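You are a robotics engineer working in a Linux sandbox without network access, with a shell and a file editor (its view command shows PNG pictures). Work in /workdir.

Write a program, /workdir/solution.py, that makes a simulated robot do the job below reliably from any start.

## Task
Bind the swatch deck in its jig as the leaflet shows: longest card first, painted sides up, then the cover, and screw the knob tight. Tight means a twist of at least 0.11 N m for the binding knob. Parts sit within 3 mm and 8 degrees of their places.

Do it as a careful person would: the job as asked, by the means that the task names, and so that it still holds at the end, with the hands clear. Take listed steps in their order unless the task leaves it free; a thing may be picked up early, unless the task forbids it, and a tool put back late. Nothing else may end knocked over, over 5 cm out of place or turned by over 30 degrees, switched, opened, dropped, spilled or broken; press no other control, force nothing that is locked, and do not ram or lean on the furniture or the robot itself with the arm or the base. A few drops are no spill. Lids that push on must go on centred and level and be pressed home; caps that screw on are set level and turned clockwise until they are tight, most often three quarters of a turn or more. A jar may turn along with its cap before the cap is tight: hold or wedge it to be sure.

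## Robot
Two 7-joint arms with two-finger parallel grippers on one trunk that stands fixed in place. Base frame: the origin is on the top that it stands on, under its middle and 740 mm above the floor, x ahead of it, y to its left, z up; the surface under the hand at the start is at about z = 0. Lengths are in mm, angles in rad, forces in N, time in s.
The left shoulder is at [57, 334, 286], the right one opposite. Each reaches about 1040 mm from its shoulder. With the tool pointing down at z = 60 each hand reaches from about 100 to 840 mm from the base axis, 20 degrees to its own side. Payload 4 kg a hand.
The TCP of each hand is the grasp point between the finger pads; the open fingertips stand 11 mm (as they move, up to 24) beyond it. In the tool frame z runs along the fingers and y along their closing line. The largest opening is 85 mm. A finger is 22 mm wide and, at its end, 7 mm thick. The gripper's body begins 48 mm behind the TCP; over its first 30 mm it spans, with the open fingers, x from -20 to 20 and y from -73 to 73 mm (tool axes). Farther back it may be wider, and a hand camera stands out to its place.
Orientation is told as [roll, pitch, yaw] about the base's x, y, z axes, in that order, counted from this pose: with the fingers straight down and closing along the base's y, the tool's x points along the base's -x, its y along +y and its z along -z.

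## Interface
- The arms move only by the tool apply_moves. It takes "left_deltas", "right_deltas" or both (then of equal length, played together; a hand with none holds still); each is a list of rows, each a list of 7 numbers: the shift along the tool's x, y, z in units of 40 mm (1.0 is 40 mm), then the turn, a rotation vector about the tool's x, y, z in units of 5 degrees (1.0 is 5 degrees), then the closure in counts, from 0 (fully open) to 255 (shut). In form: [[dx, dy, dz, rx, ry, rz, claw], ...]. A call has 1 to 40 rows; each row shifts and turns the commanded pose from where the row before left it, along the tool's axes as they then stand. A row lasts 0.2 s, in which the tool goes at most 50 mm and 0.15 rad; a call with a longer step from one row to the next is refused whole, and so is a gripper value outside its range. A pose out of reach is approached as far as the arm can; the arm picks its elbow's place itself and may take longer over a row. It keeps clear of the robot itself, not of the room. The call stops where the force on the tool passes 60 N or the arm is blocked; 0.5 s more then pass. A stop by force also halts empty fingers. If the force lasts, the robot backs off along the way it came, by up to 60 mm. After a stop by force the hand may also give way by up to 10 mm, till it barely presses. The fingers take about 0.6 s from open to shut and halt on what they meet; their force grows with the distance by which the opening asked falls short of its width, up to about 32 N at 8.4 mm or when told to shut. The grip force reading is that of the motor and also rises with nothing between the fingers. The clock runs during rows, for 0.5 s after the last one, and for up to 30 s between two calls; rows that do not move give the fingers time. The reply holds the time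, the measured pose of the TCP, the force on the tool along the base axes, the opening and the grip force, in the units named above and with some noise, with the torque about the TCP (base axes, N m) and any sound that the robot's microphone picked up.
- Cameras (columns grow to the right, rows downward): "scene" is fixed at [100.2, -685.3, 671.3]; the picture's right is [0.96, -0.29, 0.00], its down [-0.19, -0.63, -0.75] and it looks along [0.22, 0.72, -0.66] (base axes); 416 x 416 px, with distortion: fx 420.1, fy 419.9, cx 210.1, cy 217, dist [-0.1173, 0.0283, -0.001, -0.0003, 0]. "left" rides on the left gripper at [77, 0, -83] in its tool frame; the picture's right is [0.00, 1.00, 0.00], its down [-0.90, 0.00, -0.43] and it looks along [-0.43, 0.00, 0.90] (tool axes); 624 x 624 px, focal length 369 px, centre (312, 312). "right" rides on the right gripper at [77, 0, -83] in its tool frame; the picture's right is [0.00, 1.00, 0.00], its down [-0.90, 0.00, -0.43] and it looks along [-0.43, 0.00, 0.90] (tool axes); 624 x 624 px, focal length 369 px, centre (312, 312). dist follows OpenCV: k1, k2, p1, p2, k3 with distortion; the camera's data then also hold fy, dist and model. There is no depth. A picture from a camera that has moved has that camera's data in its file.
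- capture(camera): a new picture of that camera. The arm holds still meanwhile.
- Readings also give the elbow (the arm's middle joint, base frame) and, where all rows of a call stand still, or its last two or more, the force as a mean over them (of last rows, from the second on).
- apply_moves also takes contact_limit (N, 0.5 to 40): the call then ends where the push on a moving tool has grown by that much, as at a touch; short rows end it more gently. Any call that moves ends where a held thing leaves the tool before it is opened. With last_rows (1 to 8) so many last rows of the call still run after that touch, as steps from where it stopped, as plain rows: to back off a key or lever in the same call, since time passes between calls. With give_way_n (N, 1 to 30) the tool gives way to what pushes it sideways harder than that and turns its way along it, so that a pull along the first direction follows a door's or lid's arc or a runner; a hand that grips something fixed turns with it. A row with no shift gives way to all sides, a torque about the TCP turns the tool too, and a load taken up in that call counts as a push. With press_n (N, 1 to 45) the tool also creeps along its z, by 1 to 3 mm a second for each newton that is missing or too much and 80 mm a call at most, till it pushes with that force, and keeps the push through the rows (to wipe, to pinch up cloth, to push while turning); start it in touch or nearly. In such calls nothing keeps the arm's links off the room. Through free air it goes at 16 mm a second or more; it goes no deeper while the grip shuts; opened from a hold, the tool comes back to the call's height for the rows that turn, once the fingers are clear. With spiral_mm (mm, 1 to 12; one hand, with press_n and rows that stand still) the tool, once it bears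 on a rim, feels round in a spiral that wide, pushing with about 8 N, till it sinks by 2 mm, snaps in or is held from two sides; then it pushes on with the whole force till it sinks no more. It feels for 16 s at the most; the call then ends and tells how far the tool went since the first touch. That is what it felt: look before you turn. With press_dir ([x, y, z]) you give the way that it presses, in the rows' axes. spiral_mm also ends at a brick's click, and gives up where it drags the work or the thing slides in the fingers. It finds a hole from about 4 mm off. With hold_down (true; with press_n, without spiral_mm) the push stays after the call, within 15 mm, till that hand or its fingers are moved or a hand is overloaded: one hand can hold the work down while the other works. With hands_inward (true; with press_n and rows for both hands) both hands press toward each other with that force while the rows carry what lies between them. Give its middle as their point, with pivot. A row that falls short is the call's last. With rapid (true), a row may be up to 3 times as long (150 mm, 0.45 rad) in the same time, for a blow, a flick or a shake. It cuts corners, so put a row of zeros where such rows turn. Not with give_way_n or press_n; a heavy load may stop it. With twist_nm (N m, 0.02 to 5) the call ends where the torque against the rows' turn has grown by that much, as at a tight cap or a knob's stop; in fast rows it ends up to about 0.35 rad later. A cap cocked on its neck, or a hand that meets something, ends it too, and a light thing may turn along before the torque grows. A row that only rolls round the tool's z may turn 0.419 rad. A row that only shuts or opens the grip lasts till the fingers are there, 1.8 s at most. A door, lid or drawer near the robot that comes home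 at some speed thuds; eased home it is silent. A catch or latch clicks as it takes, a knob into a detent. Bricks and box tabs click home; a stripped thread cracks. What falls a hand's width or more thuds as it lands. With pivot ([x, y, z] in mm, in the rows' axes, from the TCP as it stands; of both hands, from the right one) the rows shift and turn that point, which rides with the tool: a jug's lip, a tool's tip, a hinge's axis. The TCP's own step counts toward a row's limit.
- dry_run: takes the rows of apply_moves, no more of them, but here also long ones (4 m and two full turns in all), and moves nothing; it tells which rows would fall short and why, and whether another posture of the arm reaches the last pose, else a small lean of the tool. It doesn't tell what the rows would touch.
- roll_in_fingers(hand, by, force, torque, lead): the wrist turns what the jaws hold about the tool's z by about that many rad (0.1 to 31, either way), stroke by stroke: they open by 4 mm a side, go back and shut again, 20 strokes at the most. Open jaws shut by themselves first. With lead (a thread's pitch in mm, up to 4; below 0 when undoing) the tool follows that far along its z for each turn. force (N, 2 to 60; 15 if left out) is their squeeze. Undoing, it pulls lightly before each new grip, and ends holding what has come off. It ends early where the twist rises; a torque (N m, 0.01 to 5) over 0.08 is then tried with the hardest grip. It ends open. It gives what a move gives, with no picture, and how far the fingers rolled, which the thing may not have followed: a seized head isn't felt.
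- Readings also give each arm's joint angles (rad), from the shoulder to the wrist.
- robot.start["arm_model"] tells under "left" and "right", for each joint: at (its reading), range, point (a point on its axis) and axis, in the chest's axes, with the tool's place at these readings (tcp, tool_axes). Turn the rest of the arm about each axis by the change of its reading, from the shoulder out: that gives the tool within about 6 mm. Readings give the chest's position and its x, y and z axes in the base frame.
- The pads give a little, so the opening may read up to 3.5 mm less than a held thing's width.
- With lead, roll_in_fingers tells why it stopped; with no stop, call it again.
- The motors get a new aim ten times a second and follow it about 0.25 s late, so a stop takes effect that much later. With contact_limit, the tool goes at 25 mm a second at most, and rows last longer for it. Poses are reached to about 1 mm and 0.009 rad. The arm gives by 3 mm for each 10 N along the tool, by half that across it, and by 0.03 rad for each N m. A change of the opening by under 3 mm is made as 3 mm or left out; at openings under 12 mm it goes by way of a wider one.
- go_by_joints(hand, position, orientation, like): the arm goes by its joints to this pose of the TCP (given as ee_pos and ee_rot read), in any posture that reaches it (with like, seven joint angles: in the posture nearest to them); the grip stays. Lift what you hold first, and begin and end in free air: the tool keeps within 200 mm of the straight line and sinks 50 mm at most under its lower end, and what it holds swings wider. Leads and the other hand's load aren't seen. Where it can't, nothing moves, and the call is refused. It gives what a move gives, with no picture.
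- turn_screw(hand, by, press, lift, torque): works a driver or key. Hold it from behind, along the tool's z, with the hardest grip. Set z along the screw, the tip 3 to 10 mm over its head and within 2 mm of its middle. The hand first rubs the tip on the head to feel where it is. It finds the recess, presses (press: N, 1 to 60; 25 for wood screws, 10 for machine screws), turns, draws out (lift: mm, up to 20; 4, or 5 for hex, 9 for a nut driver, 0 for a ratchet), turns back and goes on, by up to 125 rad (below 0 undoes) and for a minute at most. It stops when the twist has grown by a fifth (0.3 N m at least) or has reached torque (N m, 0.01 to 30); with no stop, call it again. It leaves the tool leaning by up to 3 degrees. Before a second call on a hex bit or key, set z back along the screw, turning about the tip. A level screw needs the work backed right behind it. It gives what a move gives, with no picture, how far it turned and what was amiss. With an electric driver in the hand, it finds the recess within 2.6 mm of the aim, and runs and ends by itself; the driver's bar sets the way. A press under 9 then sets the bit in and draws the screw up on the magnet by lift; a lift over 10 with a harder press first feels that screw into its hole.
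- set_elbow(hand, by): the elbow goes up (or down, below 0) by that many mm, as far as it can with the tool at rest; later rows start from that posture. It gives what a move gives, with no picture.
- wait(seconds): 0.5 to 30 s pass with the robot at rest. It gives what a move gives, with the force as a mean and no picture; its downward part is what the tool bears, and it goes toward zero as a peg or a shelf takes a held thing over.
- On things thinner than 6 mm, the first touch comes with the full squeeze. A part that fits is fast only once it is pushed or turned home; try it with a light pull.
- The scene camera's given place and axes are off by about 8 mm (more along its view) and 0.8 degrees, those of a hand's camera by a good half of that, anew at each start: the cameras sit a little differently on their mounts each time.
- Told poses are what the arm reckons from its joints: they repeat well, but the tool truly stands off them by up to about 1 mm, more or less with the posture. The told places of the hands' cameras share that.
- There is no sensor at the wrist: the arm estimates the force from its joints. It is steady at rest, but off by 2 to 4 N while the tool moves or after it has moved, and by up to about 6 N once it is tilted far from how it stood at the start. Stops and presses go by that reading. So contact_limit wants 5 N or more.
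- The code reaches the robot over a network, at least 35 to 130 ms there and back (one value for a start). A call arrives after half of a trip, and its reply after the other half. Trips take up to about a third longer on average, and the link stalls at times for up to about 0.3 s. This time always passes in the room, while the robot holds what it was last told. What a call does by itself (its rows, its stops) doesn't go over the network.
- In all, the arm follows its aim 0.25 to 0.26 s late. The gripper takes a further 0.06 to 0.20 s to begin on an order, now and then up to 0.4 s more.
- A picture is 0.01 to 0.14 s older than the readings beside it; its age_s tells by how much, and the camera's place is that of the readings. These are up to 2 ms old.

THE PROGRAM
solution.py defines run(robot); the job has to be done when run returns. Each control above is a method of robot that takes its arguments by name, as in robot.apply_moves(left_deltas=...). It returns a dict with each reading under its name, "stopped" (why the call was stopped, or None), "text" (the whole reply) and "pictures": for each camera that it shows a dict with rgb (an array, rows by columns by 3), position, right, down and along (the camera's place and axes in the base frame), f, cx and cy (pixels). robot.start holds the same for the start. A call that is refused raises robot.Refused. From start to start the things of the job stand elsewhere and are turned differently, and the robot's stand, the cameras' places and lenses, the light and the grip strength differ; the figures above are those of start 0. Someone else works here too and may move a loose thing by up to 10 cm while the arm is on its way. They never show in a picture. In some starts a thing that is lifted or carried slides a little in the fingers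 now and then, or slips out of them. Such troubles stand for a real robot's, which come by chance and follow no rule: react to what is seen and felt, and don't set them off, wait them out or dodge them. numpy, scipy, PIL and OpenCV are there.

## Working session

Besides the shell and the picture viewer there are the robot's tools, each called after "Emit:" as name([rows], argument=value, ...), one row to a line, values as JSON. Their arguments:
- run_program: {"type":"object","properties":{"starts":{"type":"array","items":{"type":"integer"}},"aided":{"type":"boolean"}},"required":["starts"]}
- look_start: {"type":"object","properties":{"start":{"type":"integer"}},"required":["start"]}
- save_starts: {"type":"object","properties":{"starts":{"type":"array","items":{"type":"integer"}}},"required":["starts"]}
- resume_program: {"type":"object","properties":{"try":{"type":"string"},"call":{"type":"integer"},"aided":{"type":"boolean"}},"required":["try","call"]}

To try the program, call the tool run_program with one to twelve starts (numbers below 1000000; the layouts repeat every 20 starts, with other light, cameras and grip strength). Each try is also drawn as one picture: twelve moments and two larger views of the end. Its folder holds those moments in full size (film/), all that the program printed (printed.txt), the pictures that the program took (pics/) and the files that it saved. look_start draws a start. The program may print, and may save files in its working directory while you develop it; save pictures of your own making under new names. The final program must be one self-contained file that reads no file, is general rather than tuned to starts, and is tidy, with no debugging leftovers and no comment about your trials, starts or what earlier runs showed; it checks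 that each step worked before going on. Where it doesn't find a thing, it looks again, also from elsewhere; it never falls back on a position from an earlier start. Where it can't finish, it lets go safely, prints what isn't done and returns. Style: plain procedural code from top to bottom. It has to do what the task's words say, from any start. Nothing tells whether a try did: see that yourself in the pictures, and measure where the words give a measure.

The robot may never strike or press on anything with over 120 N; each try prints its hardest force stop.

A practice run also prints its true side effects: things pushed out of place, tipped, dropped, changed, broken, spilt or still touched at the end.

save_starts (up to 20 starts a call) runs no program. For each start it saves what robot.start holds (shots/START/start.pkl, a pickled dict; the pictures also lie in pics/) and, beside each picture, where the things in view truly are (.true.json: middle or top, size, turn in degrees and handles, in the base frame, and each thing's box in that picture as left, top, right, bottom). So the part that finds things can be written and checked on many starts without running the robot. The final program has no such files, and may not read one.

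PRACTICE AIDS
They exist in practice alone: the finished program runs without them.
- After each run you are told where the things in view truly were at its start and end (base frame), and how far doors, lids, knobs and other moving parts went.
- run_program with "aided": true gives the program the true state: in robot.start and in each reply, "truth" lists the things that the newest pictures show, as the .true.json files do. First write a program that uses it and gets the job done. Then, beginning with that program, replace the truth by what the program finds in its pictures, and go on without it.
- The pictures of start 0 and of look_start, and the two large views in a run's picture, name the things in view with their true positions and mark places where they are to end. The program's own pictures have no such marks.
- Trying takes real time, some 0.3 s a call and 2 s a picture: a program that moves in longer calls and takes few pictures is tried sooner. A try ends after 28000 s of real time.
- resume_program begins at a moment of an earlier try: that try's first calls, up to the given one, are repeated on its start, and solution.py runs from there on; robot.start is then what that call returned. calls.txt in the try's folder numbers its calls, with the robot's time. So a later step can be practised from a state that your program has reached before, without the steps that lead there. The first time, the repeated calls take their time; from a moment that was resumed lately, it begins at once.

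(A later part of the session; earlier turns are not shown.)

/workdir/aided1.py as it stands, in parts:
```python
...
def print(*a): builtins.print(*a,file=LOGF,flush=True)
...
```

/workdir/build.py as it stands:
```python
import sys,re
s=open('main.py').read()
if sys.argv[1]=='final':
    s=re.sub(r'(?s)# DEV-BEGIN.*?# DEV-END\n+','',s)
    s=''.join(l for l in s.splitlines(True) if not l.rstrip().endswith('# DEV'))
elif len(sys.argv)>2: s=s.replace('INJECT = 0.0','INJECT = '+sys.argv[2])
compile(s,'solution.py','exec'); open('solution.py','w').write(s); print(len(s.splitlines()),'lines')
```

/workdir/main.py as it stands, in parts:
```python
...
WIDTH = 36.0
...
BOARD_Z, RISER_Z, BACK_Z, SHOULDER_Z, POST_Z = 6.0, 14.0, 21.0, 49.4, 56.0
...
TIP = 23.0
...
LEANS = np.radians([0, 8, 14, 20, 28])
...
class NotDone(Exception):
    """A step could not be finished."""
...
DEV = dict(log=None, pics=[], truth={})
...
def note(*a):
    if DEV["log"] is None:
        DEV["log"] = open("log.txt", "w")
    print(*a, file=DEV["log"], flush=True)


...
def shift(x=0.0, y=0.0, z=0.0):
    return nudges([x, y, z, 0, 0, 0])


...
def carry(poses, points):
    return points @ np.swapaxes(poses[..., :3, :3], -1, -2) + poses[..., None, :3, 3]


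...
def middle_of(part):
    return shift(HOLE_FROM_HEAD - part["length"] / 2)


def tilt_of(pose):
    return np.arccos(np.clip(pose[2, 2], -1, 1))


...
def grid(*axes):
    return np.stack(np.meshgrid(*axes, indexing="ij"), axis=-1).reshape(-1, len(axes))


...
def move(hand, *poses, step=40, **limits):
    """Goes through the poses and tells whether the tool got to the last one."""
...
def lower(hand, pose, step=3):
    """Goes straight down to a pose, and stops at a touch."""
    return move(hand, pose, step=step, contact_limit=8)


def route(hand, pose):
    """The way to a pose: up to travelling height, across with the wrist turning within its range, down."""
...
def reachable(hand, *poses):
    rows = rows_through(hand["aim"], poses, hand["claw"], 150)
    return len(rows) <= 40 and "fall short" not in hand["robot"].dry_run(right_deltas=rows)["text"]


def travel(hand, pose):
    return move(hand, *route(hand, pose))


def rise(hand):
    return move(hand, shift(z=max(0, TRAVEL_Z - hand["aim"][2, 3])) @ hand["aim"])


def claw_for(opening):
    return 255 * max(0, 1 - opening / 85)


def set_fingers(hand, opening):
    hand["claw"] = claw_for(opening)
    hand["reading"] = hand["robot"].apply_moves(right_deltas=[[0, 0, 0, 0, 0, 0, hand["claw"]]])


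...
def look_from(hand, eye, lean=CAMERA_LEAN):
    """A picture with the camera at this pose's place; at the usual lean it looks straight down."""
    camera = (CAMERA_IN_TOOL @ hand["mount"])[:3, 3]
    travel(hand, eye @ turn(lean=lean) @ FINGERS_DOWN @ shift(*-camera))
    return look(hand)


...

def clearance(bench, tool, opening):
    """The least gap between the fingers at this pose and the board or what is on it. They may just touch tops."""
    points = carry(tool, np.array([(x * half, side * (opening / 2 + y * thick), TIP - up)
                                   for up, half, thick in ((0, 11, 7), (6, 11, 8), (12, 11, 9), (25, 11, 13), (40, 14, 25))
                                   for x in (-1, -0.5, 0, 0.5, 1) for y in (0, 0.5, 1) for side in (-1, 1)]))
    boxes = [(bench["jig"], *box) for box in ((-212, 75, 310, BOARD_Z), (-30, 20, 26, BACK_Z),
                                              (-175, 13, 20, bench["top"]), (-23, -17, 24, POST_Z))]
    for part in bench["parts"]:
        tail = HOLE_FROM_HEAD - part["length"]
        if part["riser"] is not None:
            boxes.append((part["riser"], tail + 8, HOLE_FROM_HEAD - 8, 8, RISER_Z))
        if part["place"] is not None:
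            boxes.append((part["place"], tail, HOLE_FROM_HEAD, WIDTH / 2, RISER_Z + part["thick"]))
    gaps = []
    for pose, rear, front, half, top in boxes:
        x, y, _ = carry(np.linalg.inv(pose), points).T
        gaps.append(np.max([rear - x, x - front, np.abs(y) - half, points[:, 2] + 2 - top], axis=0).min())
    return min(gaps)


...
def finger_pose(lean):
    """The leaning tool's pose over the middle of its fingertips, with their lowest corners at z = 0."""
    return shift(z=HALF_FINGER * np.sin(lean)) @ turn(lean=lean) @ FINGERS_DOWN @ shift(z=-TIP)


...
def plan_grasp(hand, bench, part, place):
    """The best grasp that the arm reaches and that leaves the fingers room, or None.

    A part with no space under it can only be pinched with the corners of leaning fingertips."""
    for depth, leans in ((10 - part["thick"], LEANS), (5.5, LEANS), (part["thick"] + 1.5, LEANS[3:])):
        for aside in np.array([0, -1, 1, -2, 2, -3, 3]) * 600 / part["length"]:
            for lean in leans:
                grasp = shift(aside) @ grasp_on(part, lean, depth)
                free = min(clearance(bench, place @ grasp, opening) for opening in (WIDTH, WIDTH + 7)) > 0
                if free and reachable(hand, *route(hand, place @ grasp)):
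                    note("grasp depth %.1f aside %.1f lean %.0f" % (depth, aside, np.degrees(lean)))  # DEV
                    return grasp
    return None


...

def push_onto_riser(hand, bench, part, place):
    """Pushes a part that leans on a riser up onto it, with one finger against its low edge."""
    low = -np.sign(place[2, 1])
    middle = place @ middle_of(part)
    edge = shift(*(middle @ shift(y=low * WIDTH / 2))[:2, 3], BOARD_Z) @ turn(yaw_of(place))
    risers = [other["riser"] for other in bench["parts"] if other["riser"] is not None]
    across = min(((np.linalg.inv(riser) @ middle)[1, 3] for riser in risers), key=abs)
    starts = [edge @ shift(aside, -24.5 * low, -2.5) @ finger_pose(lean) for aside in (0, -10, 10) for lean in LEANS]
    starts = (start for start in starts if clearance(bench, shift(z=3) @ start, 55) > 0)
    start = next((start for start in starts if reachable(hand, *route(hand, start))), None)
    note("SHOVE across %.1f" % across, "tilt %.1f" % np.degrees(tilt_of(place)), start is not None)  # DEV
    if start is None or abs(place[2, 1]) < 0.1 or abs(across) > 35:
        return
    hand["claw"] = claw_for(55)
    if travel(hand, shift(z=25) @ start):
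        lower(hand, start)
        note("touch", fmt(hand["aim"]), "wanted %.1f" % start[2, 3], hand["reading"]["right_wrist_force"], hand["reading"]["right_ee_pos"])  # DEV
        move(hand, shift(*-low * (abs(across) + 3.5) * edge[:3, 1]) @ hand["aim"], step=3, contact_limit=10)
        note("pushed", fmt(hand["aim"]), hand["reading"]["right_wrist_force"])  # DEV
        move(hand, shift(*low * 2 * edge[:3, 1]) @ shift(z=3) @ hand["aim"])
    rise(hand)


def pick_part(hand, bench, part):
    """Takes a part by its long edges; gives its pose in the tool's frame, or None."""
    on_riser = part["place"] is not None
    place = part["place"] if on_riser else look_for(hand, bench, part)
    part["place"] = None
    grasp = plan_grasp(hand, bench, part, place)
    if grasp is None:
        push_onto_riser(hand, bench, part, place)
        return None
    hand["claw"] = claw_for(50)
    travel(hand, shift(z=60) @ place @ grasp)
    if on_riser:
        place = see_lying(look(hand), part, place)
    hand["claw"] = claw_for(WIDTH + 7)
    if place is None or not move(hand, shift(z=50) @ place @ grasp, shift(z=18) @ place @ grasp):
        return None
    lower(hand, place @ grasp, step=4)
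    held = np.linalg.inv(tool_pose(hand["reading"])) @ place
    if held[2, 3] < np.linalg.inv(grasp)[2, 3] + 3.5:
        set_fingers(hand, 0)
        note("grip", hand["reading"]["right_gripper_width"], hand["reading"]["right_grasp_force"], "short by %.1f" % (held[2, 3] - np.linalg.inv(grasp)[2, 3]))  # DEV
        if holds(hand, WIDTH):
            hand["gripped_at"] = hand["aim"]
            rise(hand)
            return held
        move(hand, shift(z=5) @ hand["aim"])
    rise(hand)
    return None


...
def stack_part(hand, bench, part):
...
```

```bash
cd /workdir && python3 - <<'E'
s=open('main.py').read()
def rep(a,b):
    global s
    assert s.count(a)==1,(s.count(a),a)
    s=s.replace(a,b)
def between(a,b,new):
    global s
    i=s.index(a); j=s.index(b,i); s=s[:i]+new+s[j:]
rep('''def set_fingers(hand, opening):''','''def tip_reach(opening):
    """How far the fingertips stand beyond the TCP; they swing on an arc."""
    return np.sqrt(57 ** 2 - (opening / 2 - 5.5) ** 2) - 32.7


def set_fingers(hand, opening):''')
between('def clearance(','    for part in bench["parts"]:\n        tail','''def clearance(bench, tool, opening, floor=BOARD_Z):
    """The least gap between the fingers at this pose and the board or what is on it. They may just touch tops."""
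    sections = ((0, 11, 7), (6, 11, 8), (12, 11, 9), (25, 11, 13), (40, 14, 25))
    points = carry(tool, np.array([(x * half, side * (opening / 2 + y * thick), tip_reach(opening) - up)
                                   for up, half, thick in sections
                                   for x, y, side in grid([-1, -0.5, 0, 0.5, 1], [0, 0.5, 1], [-1, 1])]))
    boxes = [(bench["jig"], *box) for box in ((-500, 500, 500, floor), (-30, 20, 26, BACK_Z),
                                              (-175, 13, 20, bench["top"]), (-23, -17, 24, POST_Z))]
''')
rep('''    for depth, leans in ((10 - part''','''    floor = min(BOARD_Z, (place @ middle_of(part))[2, 3] - part["thick"])
    for depth, leans in ((10 - part''')
rep("min(clearance(bench, place @ grasp, opening) for","min(clearance(bench, place @ grasp, opening, floor) for")
between('def push_onto_riser(','def pick_part(','''def plan_sweep(hand, bench, part, place):
    """Openings and poses of the tool that bring a leaning part up onto the nearest riser, or None.

    One finger stands beyond the riser, while the other comes in against the part's low edge."""
    risers = [other["riser"] for other in bench["parts"] if other["riser"] is not None]
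    riser = min(risers, key=lambda riser: abs((np.linalg.inv(riser) @ place @ middle_of(part))[1, 3]))
    for aside in np.array([0, -1, 1, -2, 2, -3, 3]) * part["length"] / 9:
        x, y, _ = (np.linalg.inv(riser) @ place @ middle_of(part) @ shift(aside))[:3, 3]
        if abs(y) > 35 or np.sign(y) * place[2, 1] > -0.1:
            continue
        for lean in LEANS:
            sweep = [(opening, riser @ shift(x, np.sign(y) * (opening - WIDTH - 3) / 2, BOARD_Z + 0.5 - riser[2, 3])
                      @ finger_pose(lean) @ shift(z=TIP - tip_reach(opening)))
                     for opening in np.arange(WIDTH + abs(y) + 6, WIDTH, -4)]
            opening, start = sweep[0]
            if clearance(bench, start, opening) > 0 and reachable(hand, *route(hand, start)):
                note("SHOVE across %.1f" % y, "tilt %.1f" % np.degrees(tilt_of(place)), "aside %.0f" % aside)  # DEV
                return sweep
    return None


def sweep_onto_riser(hand, sweep):
    opening, start = sweep[0]
    hand["claw"] = claw_for(opening)
    if travel(hand, shift(z=25) @ start) and lower(hand, start):
        for opening, pose in sweep[1:]:
            hand["claw"] = claw_for(opening)
            if not move(hand, pose, contact_limit=10):
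                break
        move(hand, shift(z=3) @ hand["aim"])
        note("swept", opening, hand["reading"]["right_gripper_width"], hand["reading"]["right_wrist_force"])  # DEV
        set_fingers(hand, WIDTH - 4 if opening < WIDTH + 5 else opening)
        set_fingers(hand, opening + 6)
    rise(hand)


''')
rep('''        push_onto_riser(hand, bench, part, place)
        return None
''','''        sweep = plan_sweep(hand, bench, part, place)
        if sweep is None:
            raise NotDone(f"the {part['name']} lies where the fingers cannot get hold of it")
        sweep_onto_riser(hand, sweep)
        return None
''')
open('main.py','w').write(s)
E
cat > dropcall.py <<'E'
"""dropcall.py RUN TAG : call number at the picture after the drop (NOT HELD)"""
import sys
r,tag=sys.argv[1:3]; t=0; cur=''
for l in open(f'runs/{r}/log.txt'):
    if l.startswith('====='): cur=l[6:]
    if l.startswith('  pic'): t=float(l.split()[-1])
    if l.startswith('NOT HELD') and cur.startswith(tag): break
calls=[l.split() for l in open(f'runs/{r}/calls.txt') if l[0].isdigit()]
print(r,tag,[c[0] for c in calls if float(c[1])<=t+0.06][-1:])
E
cat > snip.py <<'E'
hand["gripped_at"]=None
parts=bench["parts"]; k=[p["name"] for p in parts].index(part["name"]); parts[k]["place"]=None
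for p in parts:
    if p["face"] is not None and p["face"].shape[1]!=36: p["face"]=cv2.resize(p["face"],None,fx=2,fy=2)
try:
    stack_part(hand,bench,parts[k]); print("ok")
except NotDone as e: print(e)
look_from(hand,bench["jig"]@shift(-20,0,350),lean=.35)
E
python3 dropcall.py 036_start49 130; python3 dropcall.py 036_start48 146; python3 dropcall.py 036_start51 130;python3 dropcall.py 036_start50 162; python3 mktest.py 036_start49 "130 mm card" snip.py
```

```text
036_start49 130 ['178']
036_start48 146 ['103']
036_start51 130 ['212']
036_start50 162 ['58']
call ['165']
```

Emit:
resume_program(try="036_start49", call=178, aided=true)

```text
start 49: the program ran to its end; ended at 326 s after 62 calls; force stops 0; side effects: none; picture: runs/037_start49/film.png
truly, at the start (base frame, mm): umber swatch card middle [354.0, 27.0, 15.0], turned -90.0 degrees; sienna swatch card middle [254.0, -207.0, 15.0], turned -90.0 degrees; sap swatch card middle [362.0, -339.0, 15.0], turned -90.0 degrees; leaf swatch card middle [366.0, 159.0, 15.0], turned -90.0 degrees; viridian swatch card middle [370.0, -141.0, 15.0], turned -90.0 degrees; cerulean swatch card middle [374.0, -273.0, 15.0], turned -90.0 degrees; ultramarine swatch card middle [234.0, 93.0, 15.0], turned -90.0 degrees; violet swatch card middle [382.0, 93.0, 15.0], turned -90.0 degrees; rose swatch card middle [226.0, -273.0, 15.0], turned -90.0 degrees; alizarin swatch card middle [222.0, -141.0, 15.0], turned -90.0 degrees; burnt orange swatch card middle [218.0, 159.0, 15.0], turned -90.0 degrees; gold swatch card middle [214.0, -339.0, 15.0], turned -90.0 degrees; lemon swatch card middle [402.0, -207.0, 15.0], turned -90.0 degrees; deck cover middle [207.0, 27.0, 16.0], turned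 -90.0 degrees; binding knob middle [433.0, -21.0, 15.0], turned 104.0 degrees; swatch leaflet middle [574.0, -54.0, 133.0], turned -90.0 degrees
truly, at the end (base frame, mm): umber swatch card middle [301.0, -57.0, 23.0], turned -90.0 degrees; sienna swatch card middle [306.0, -58.0, 25.0], turned -90.0 degrees; sap swatch card middle [310.0, -58.0, 27.0], turned -90.0 degrees; leaf swatch card middle [314.0, -56.0, 29.0], turned -90.0 degrees; viridian swatch card middle [318.0, -57.0, 31.0], turned -90.0 degrees; cerulean swatch card middle [322.0, -58.0, 33.0], turned -90.0 degrees; ultramarine swatch card middle [234.0, 93.0, 15.0], turned -90.0 degrees; violet swatch card middle [382.0, 93.0, 15.0], turned -90.0 degrees; rose swatch card middle [226.0, -273.0, 15.0], turned -90.0 degrees; alizarin swatch card middle [222.0, -141.0, 15.0], turned -90.0 degrees; burnt orange swatch card middle [218.0, 159.0, 15.0], turned -90.0 degrees; gold swatch card middle [214.0, -339.0, 15.0], turned -90.0 degrees; lemon swatch card middle [402.0, -207.0, 15.0], turned -90.0 degrees; deck cover middle [207.0, 27.0, 16.0], turned -90.0 degrees; binding knob middle [433.0, -21.0, 15.0], turned 104.0 degrees; swatch leaflet middle [574.0, -54.0, 133.0], turned -90.0 degrees
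ok
```

```bash
cd /workdir && python3 mktest.py 036_start48 "146 mm card" snip.py
```

```text
call ['88']
```

Emit:
resume_program(try="036_start48", call=103, aided=true)

```text
start 48: the program ran to its end; ended at 451 s after 236 calls; force stops 0; side effects: none; picture: runs/038_start48/film.png
truly, at the start (base frame, mm): umber swatch card middle [354.0, 27.0, 15.0], turned -90.0 degrees; sienna swatch card middle [254.0, -207.0, 15.0], turned -90.0 degrees; sap swatch card middle [362.0, -339.0, 15.0], turned -90.0 degrees; leaf swatch card middle [366.0, 159.0, 15.0], turned -90.0 degrees; viridian swatch card middle [370.0, -141.0, 15.0], turned -90.0 degrees; cerulean swatch card middle [374.0, -273.0, 15.0], turned -90.0 degrees; ultramarine swatch card middle [234.0, 93.0, 15.0], turned -90.0 degrees; violet swatch card middle [382.0, 93.0, 15.0], turned -90.0 degrees; rose swatch card middle [226.0, -273.0, 15.0], turned -90.0 degrees; alizarin swatch card middle [222.0, -141.0, 15.0], turned -90.0 degrees; burnt orange swatch card middle [218.0, 159.0, 15.0], turned -90.0 degrees; gold swatch card middle [214.0, -339.0, 15.0], turned -90.0 degrees; lemon swatch card middle [402.0, -207.0, 15.0], turned -90.0 degrees; deck cover middle [207.0, 27.0, 16.0], turned -90.0 degrees; binding knob middle [429.0, -57.0, 15.0], turned 90.0 degrees; swatch leaflet middle [573.0, -82.0, 133.0], turned -91.0 degrees
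truly, at the end (base frame, mm): umber swatch card middle [302.0, -57.0, 23.0], turned -89.0 degrees; sienna swatch card middle [307.0, -57.0, 25.0], turned -90.0 degrees; sap swatch card middle [311.0, -57.0, 27.0], turned -90.0 degrees; leaf swatch card middle [365.0, 158.0, 17.0], turned -90.0 degrees; viridian swatch card middle [370.0, -141.0, 15.0], turned -90.0 degrees; cerulean swatch card middle [374.0, -273.0, 15.0], turned -90.0 degrees; ultramarine swatch card middle [236.0, 100.0, 15.0], turned -92.0 degrees; violet swatch card middle [389.0, 158.0, 15.0], turned -90.0 degrees; rose swatch card middle [226.0, -273.0, 15.0], turned -90.0 degrees; alizarin swatch card middle [222.0, -141.0, 15.0], turned -90.0 degrees; burnt orange swatch card middle [218.0, 159.0, 15.0], turned -90.0 degrees; gold swatch card middle [214.0, -339.0, 15.0], turned -90.0 degrees; lemon swatch card middle [402.0, -207.0, 15.0], turned -90.0 degrees; deck cover middle [207.0, 27.0, 16.0], turned -90.0 degrees; binding knob middle [429.0, -57.0, 15.0], turned 90.0 degrees; swatch leaflet middle [573.0, -82.0, 133.0], turned -91.0 degrees
the 146 mm card is not on the post
```

```bash
cd /workdir && python3 rec.py 037 | cut -c1-900;  python3 rec.py 038 | cut -c1-900; grep -h "swept" runs/03[78]*/log.txt
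```

```text
##### 037_start49 ok
130 m: FOUND(370,-251,11.4 r-13 p0 y0 sh0.95 err 1.0 -0.8 -0.6 tilt14) SHOVE(22.6,13.2 aside -29) FOUND(370,-266,15.2 r-0 p-0 y0 sh0.98 err 1.3 -0.5 0.2 tilt0) G(8,0,0) w36.1 
##### 038_start48 the 146 mm card is not on the post
146 m: FOUND(356,112,12.7 r-18 p-0 y-1 sh0.94 err 0.3 -0.7 -0.3 tilt20) SHOVE(20.4,18.3 aside 0) FOUND(357,99,17.1 r-0 p0 y-1 sh0.96 err -0.0 -1.5 0.1 tilt0) G(3.5,0,20) w35.9 MISS PUT G(8,0,0) FOUND(365,158,17.1 r0 p0 y-1 sh0.97 err 0.4 -1.1 0.1 tilt0) G(8,0,0) w35.9 MISS MISS MISS PUT G(8,0,0) FOUND(366,158,16.7 r0 p0 y-1 sh0.96 err 0.0 -0.9 -0.3 tilt0) G(8,0,0) w35.9 MISS MISS MISS PUT G(8,0,0) w35.9 MISS MISS MISS PUT G(8,0,0) w35.9 MISS MISS MISS PUT 
swept 36.57572469714205 36.7 [1.4, -1.0, 2.1]
swept 38.420746948407796 38.5 [0.2, 0.7, -0.9]
```

```bash
cd /workdir && python3 - <<'E'
s=open('main.py').read()
def rep(a,b):
    global s
    assert s.count(a)==1,(s.count(a),a)
    s=s.replace(a,b)
rep('''WIDTH / 2, RISER_Z + part["thick"]))''','''WIDTH / 2 + 1, RISER_Z + part["thick"] + 1))''')
rep('''(5.5, LEANS), (part["thick"] + 1.5, LEANS[3:])):''','''(5.5, LEANS), (part["thick"] + 1.5, LEANS[3:]), (1.7, LEANS)):''')
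open('main.py','w').write(s)
E
python3 mktest.py 036_start48 "146 mm card" snip.py
```

```text
call ['88']
```

Emit:
resume_program(try="036_start48", call=103, aided=true)

```text
start 48: the program ran to its end; ended at 406 s after 135 calls; force stops 0; side effects: none; picture: runs/039_start48/film.png
truly, at the start (base frame, mm): umber swatch card middle [354.0, 27.0, 15.0], turned -90.0 degrees; sienna swatch card middle [254.0, -207.0, 15.0], turned -90.0 degrees; sap swatch card middle [362.0, -339.0, 15.0], turned -90.0 degrees; leaf swatch card middle [366.0, 159.0, 15.0], turned -90.0 degrees; viridian swatch card middle [370.0, -141.0, 15.0], turned -90.0 degrees; cerulean swatch card middle [374.0, -273.0, 15.0], turned -90.0 degrees; ultramarine swatch card middle [234.0, 93.0, 15.0], turned -90.0 degrees; violet swatch card middle [382.0, 93.0, 15.0], turned -90.0 degrees; rose swatch card middle [226.0, -273.0, 15.0], turned -90.0 degrees; alizarin swatch card middle [222.0, -141.0, 15.0], turned -90.0 degrees; burnt orange swatch card middle [218.0, 159.0, 15.0], turned -90.0 degrees; gold swatch card middle [214.0, -339.0, 15.0], turned -90.0 degrees; lemon swatch card middle [402.0, -207.0, 15.0], turned -90.0 degrees; deck cover middle [207.0, 27.0, 16.0], turned -90.0 degrees; binding knob middle [429.0, -57.0, 15.0], turned 90.0 degrees; swatch leaflet middle [573.0, -82.0, 133.0], turned -91.0 degrees
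truly, at the end (base frame, mm): umber swatch card middle [302.0, -57.0, 23.0], turned -89.0 degrees; sienna swatch card middle [306.0, -58.0, 25.0], turned -90.0 degrees; sap swatch card middle [310.0, -57.0, 27.0], turned -90.0 degrees; leaf swatch card middle [358.0, 123.0, 12.0], turned -90.0 degrees; viridian swatch card middle [370.0, -141.0, 15.0], turned -90.0 degrees; cerulean swatch card middle [374.0, -273.0, 15.0], turned -90.0 degrees; ultramarine swatch card middle [236.0, 114.0, 12.0], turned -90.0 degrees; violet swatch card middle [385.0, 114.0, 12.0], turned -90.0 degrees; rose swatch card middle [226.0, -273.0, 15.0], turned -90.0 degrees; alizarin swatch card middle [222.0, -141.0, 15.0], turned -90.0 degrees; burnt orange swatch card middle [218.0, 159.0, 15.0], turned -90.0 degrees; gold swatch card middle [214.0, -339.0, 15.0], turned -90.0 degrees; lemon swatch card middle [402.0, -207.0, 15.0], turned -90.0 degrees; deck cover middle [207.0, 27.0, 16.0], turned -90.0 degrees; binding knob middle [429.0, -57.0, 15.0], turned 90.0 degrees; swatch leaflet middle [573.0, -82.0, 133.0], turned -91.0 degrees
the 146 mm card lies where the fingers cannot get hold of it
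```

```bash
cd /workdir && python3 rec.py 039 | cut -c1-900; grep -h "swept\|^grip\|^held" runs/039*/log.txt | cut -c1-220
```

```text
##### 039_start48 the 146 mm card lies where the fingers cannot get hold of it
146 m: FOUND(356,112,13.0 r-18 p-0 y-1 sh0.94 err 0.4 -0.7 0.0 tilt20) G(1.7,0,0) w0 left FOUND(356,114,12.7 r-18 p0 y-0 sh0.96 err 0.5 -0.5 -0.3 tilt19) G(1.7,0,0) w0 left FOUND(357,115,12.4 r-17 p0 y-0 sh0.96 err 0.6 -0.8 -0.6 tilt18) G(1.7,0,0) w0 left FOUND(357,116,12.7 r-17 p0 y-1 sh0.96 err 0.9 -0.7 0.7 tilt17) G(1.7,0,0) w0 left FOUND(357,118,12.5 r-16 p-0 y-2 sh0.96 err 0.6 -1.2 0.5 tilt17) G(1.7,0,0) MOVE:23] [-0.7, 0.9, 6.1] None FOUND(357,118,11.7 r-16 p1 y-1 sh0.96 err 0.6 -1.1 -0.3 tilt17) SHOVE(26.0,16.5 aside 0) FOUND(358,122,11.7 r-14 p0 y-0 sh0.96 err 0.2 -1.3 -0.3 tilt15) 
grip 0.0 12.2 short by 0.7
grip 0.0 11.5 short by 2.4
grip 0.0 11.6 short by 1.7
grip 0.0 12.2 short by 2.2
swept 39.98708593058306 40.3 [1.4, 2.4, 1.0]
```

```bash
cd /workdir && python3 - <<'E'
s=open('main.py').read()
def rep(a,b):
    global s
    assert s.count(a)==1,(s.count(a),a)
    s=s.replace(a,b)
rep('''    for depth, leans in ((10 - part["thick"], LEANS), (5.5, LEANS), (part["thick"] + 1.5, LEANS[3:]), (1.7, LEANS)):
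''','''    grips = [(10 - part["thick"], LEANS), (5.5, LEANS)]
    if abs(place[2, 1]) < 0.1:
        grips += [(part["thick"] + 1.5, LEANS[3:]), (1.7, LEANS)]
    for depth, leans in grips:
''')
rep('''    A part with no space under it can only be pinched with the corners of leaning fingertips."""''','''    A part that lies flat on the board is pinched with the corners of leaning fingertips, and one
    that lies on another card is gripped no deeper than it is thick."""''')
open('main.py','w').write(s)
E
python3 mktest.py 036_start48 "146 mm card" snip.py
```

```text
call ['88']
```

Emit:
resume_program(try="036_start48", call=103, aided=true)

```text
start 48: the program ran to its end; ended at 338 s after 103 calls; force stops 0; side effects: none; picture: runs/040_start48/film.png
truly, at the start (base frame, mm): umber swatch card middle [354.0, 27.0, 15.0], turned -90.0 degrees; sienna swatch card middle [254.0, -207.0, 15.0], turned -90.0 degrees; sap swatch card middle [362.0, -339.0, 15.0], turned -90.0 degrees; leaf swatch card middle [366.0, 159.0, 15.0], turned -90.0 degrees; viridian swatch card middle [370.0, -141.0, 15.0], turned -90.0 degrees; cerulean swatch card middle [374.0, -273.0, 15.0], turned -90.0 degrees; ultramarine swatch card middle [234.0, 93.0, 15.0], turned -90.0 degrees; violet swatch card middle [382.0, 93.0, 15.0], turned -90.0 degrees; rose swatch card middle [226.0, -273.0, 15.0], turned -90.0 degrees; alizarin swatch card middle [222.0, -141.0, 15.0], turned -90.0 degrees; burnt orange swatch card middle [218.0, 159.0, 15.0], turned -90.0 degrees; gold swatch card middle [214.0, -339.0, 15.0], turned -90.0 degrees; lemon swatch card middle [402.0, -207.0, 15.0], turned -90.0 degrees; deck cover middle [207.0, 27.0, 16.0],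 turned -90.0 degrees; binding knob middle [429.0, -57.0, 15.0], turned 90.0 degrees; swatch leaflet middle [573.0, -82.0, 133.0], turned -91.0 degrees
truly, at the end (base frame, mm): umber swatch card middle [302.0, -57.0, 23.0], turned -89.0 degrees; sienna swatch card middle [306.0, -58.0, 25.0], turned -90.0 degrees; sap swatch card middle [310.0, -57.0, 27.0], turned -90.0 degrees; leaf swatch card middle [361.0, 106.0, 15.0], turned -95.0 degrees; viridian swatch card middle [370.0, -141.0, 15.0], turned -90.0 degrees; cerulean swatch card middle [374.0, -273.0, 15.0], turned -90.0 degrees; ultramarine swatch card middle [234.0, 130.0, 14.0], turned -98.0 degrees; violet swatch card middle [378.0, 63.0, 7.0], turned -88.0 degrees; rose swatch card middle [226.0, -273.0, 15.0], turned -90.0 degrees; alizarin swatch card middle [222.0, -141.0, 15.0], turned -90.0 degrees; burnt orange swatch card middle [218.0, 161.0, 15.0], turned -86.0 degrees; gold swatch card middle [214.0, -339.0, 15.0], turned -90.0 degrees; lemon swatch card middle [402.0, -207.0, 15.0], turned -90.0 degrees; deck cover middle [207.0, 27.0, 16.0], turned -90.0 degrees; binding knob middle [429.0, -57.0, 15.0], turned 90.0 degrees; swatch leaflet middle [573.0, -82.0, 133.0], turned -91.0 degrees
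the 146 mm card lies where the fingers cannot get hold of it
```

```bash
cd /workdir && python3 rec.py 040 | cut -c1-900; grep -h "swept\|^grip\|^held" runs/040*/log.txt | cut -c1-220
```

```text
##### 040_start48 the 146 mm card lies where the fingers cannot get hold of it
146 m: FOUND(356,112,12.9 r-19 p0 y-1 sh0.95 err 0.5 -0.8 -0.1 tilt20) SHOVE(20.3,18.7 aside 0) FOUND(357,98,17.4 r0 p-0 y-1 sh0.96 err -0.0 -1.2 0.4 tilt0) G(1.7,0,0) w10.4 FOUND(357,75,14.8 r13 p2 y-0 sh0.98 err -0.3 -0.8 -0.2 tilt14) SHOVE(-16.2,13.0 aside -49) FOUND(360,90,16.0 r0 p1 y-2 sh0.98 err -0.3 -1.2 0.0 tilt1) G(1.7,0,0) w0 left FOUND(362,105,15.1 r-0 p0 y-5 sh0.97 err 0.6 -1.2 0.1 tilt1) 
swept 38.27631363416815 39.2 [1.0, 3.0, 0.9]
grip 10.4 22.3 short by -0.9
swept 38.20497388021833 38.1 [-0.3, 0.2, -0.9]
grip 0.0 12.3 short by -0.5
```

```bash
cd /workdir && python3 - <<'E'
s=open('main.py').read()
def rep(a,b):
    global s
    assert s.count(a)==1,(s.count(a),a)
    s=s.replace(a,b)
rep('''    grips = [(10 - part["thick"], LEANS), (5.5, LEANS)]
    if abs(place[2, 1]) < 0.1:
        grips += [(part["thick"] + 1.5, LEANS[3:]), (1.7, LEANS)]
    for depth, leans in grips:
''','''    for depth, leans in ((10 - part["thick"], LEANS), (5.5, LEANS), (part["thick"] + 1.5, LEANS[3:])):
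''')
rep('''    A part that lies flat on the board is pinched with the corners of leaning fingertips, and one
    that lies on another card is gripped no deeper than it is thick."""''','''    A part with no space under it can only be pinched with the corners of leaning fingertips."""''')
open('main.py','w').write(s)
E
cp main.py main_v6.py; python3 build.py dev
```

```text
1055 lines
```

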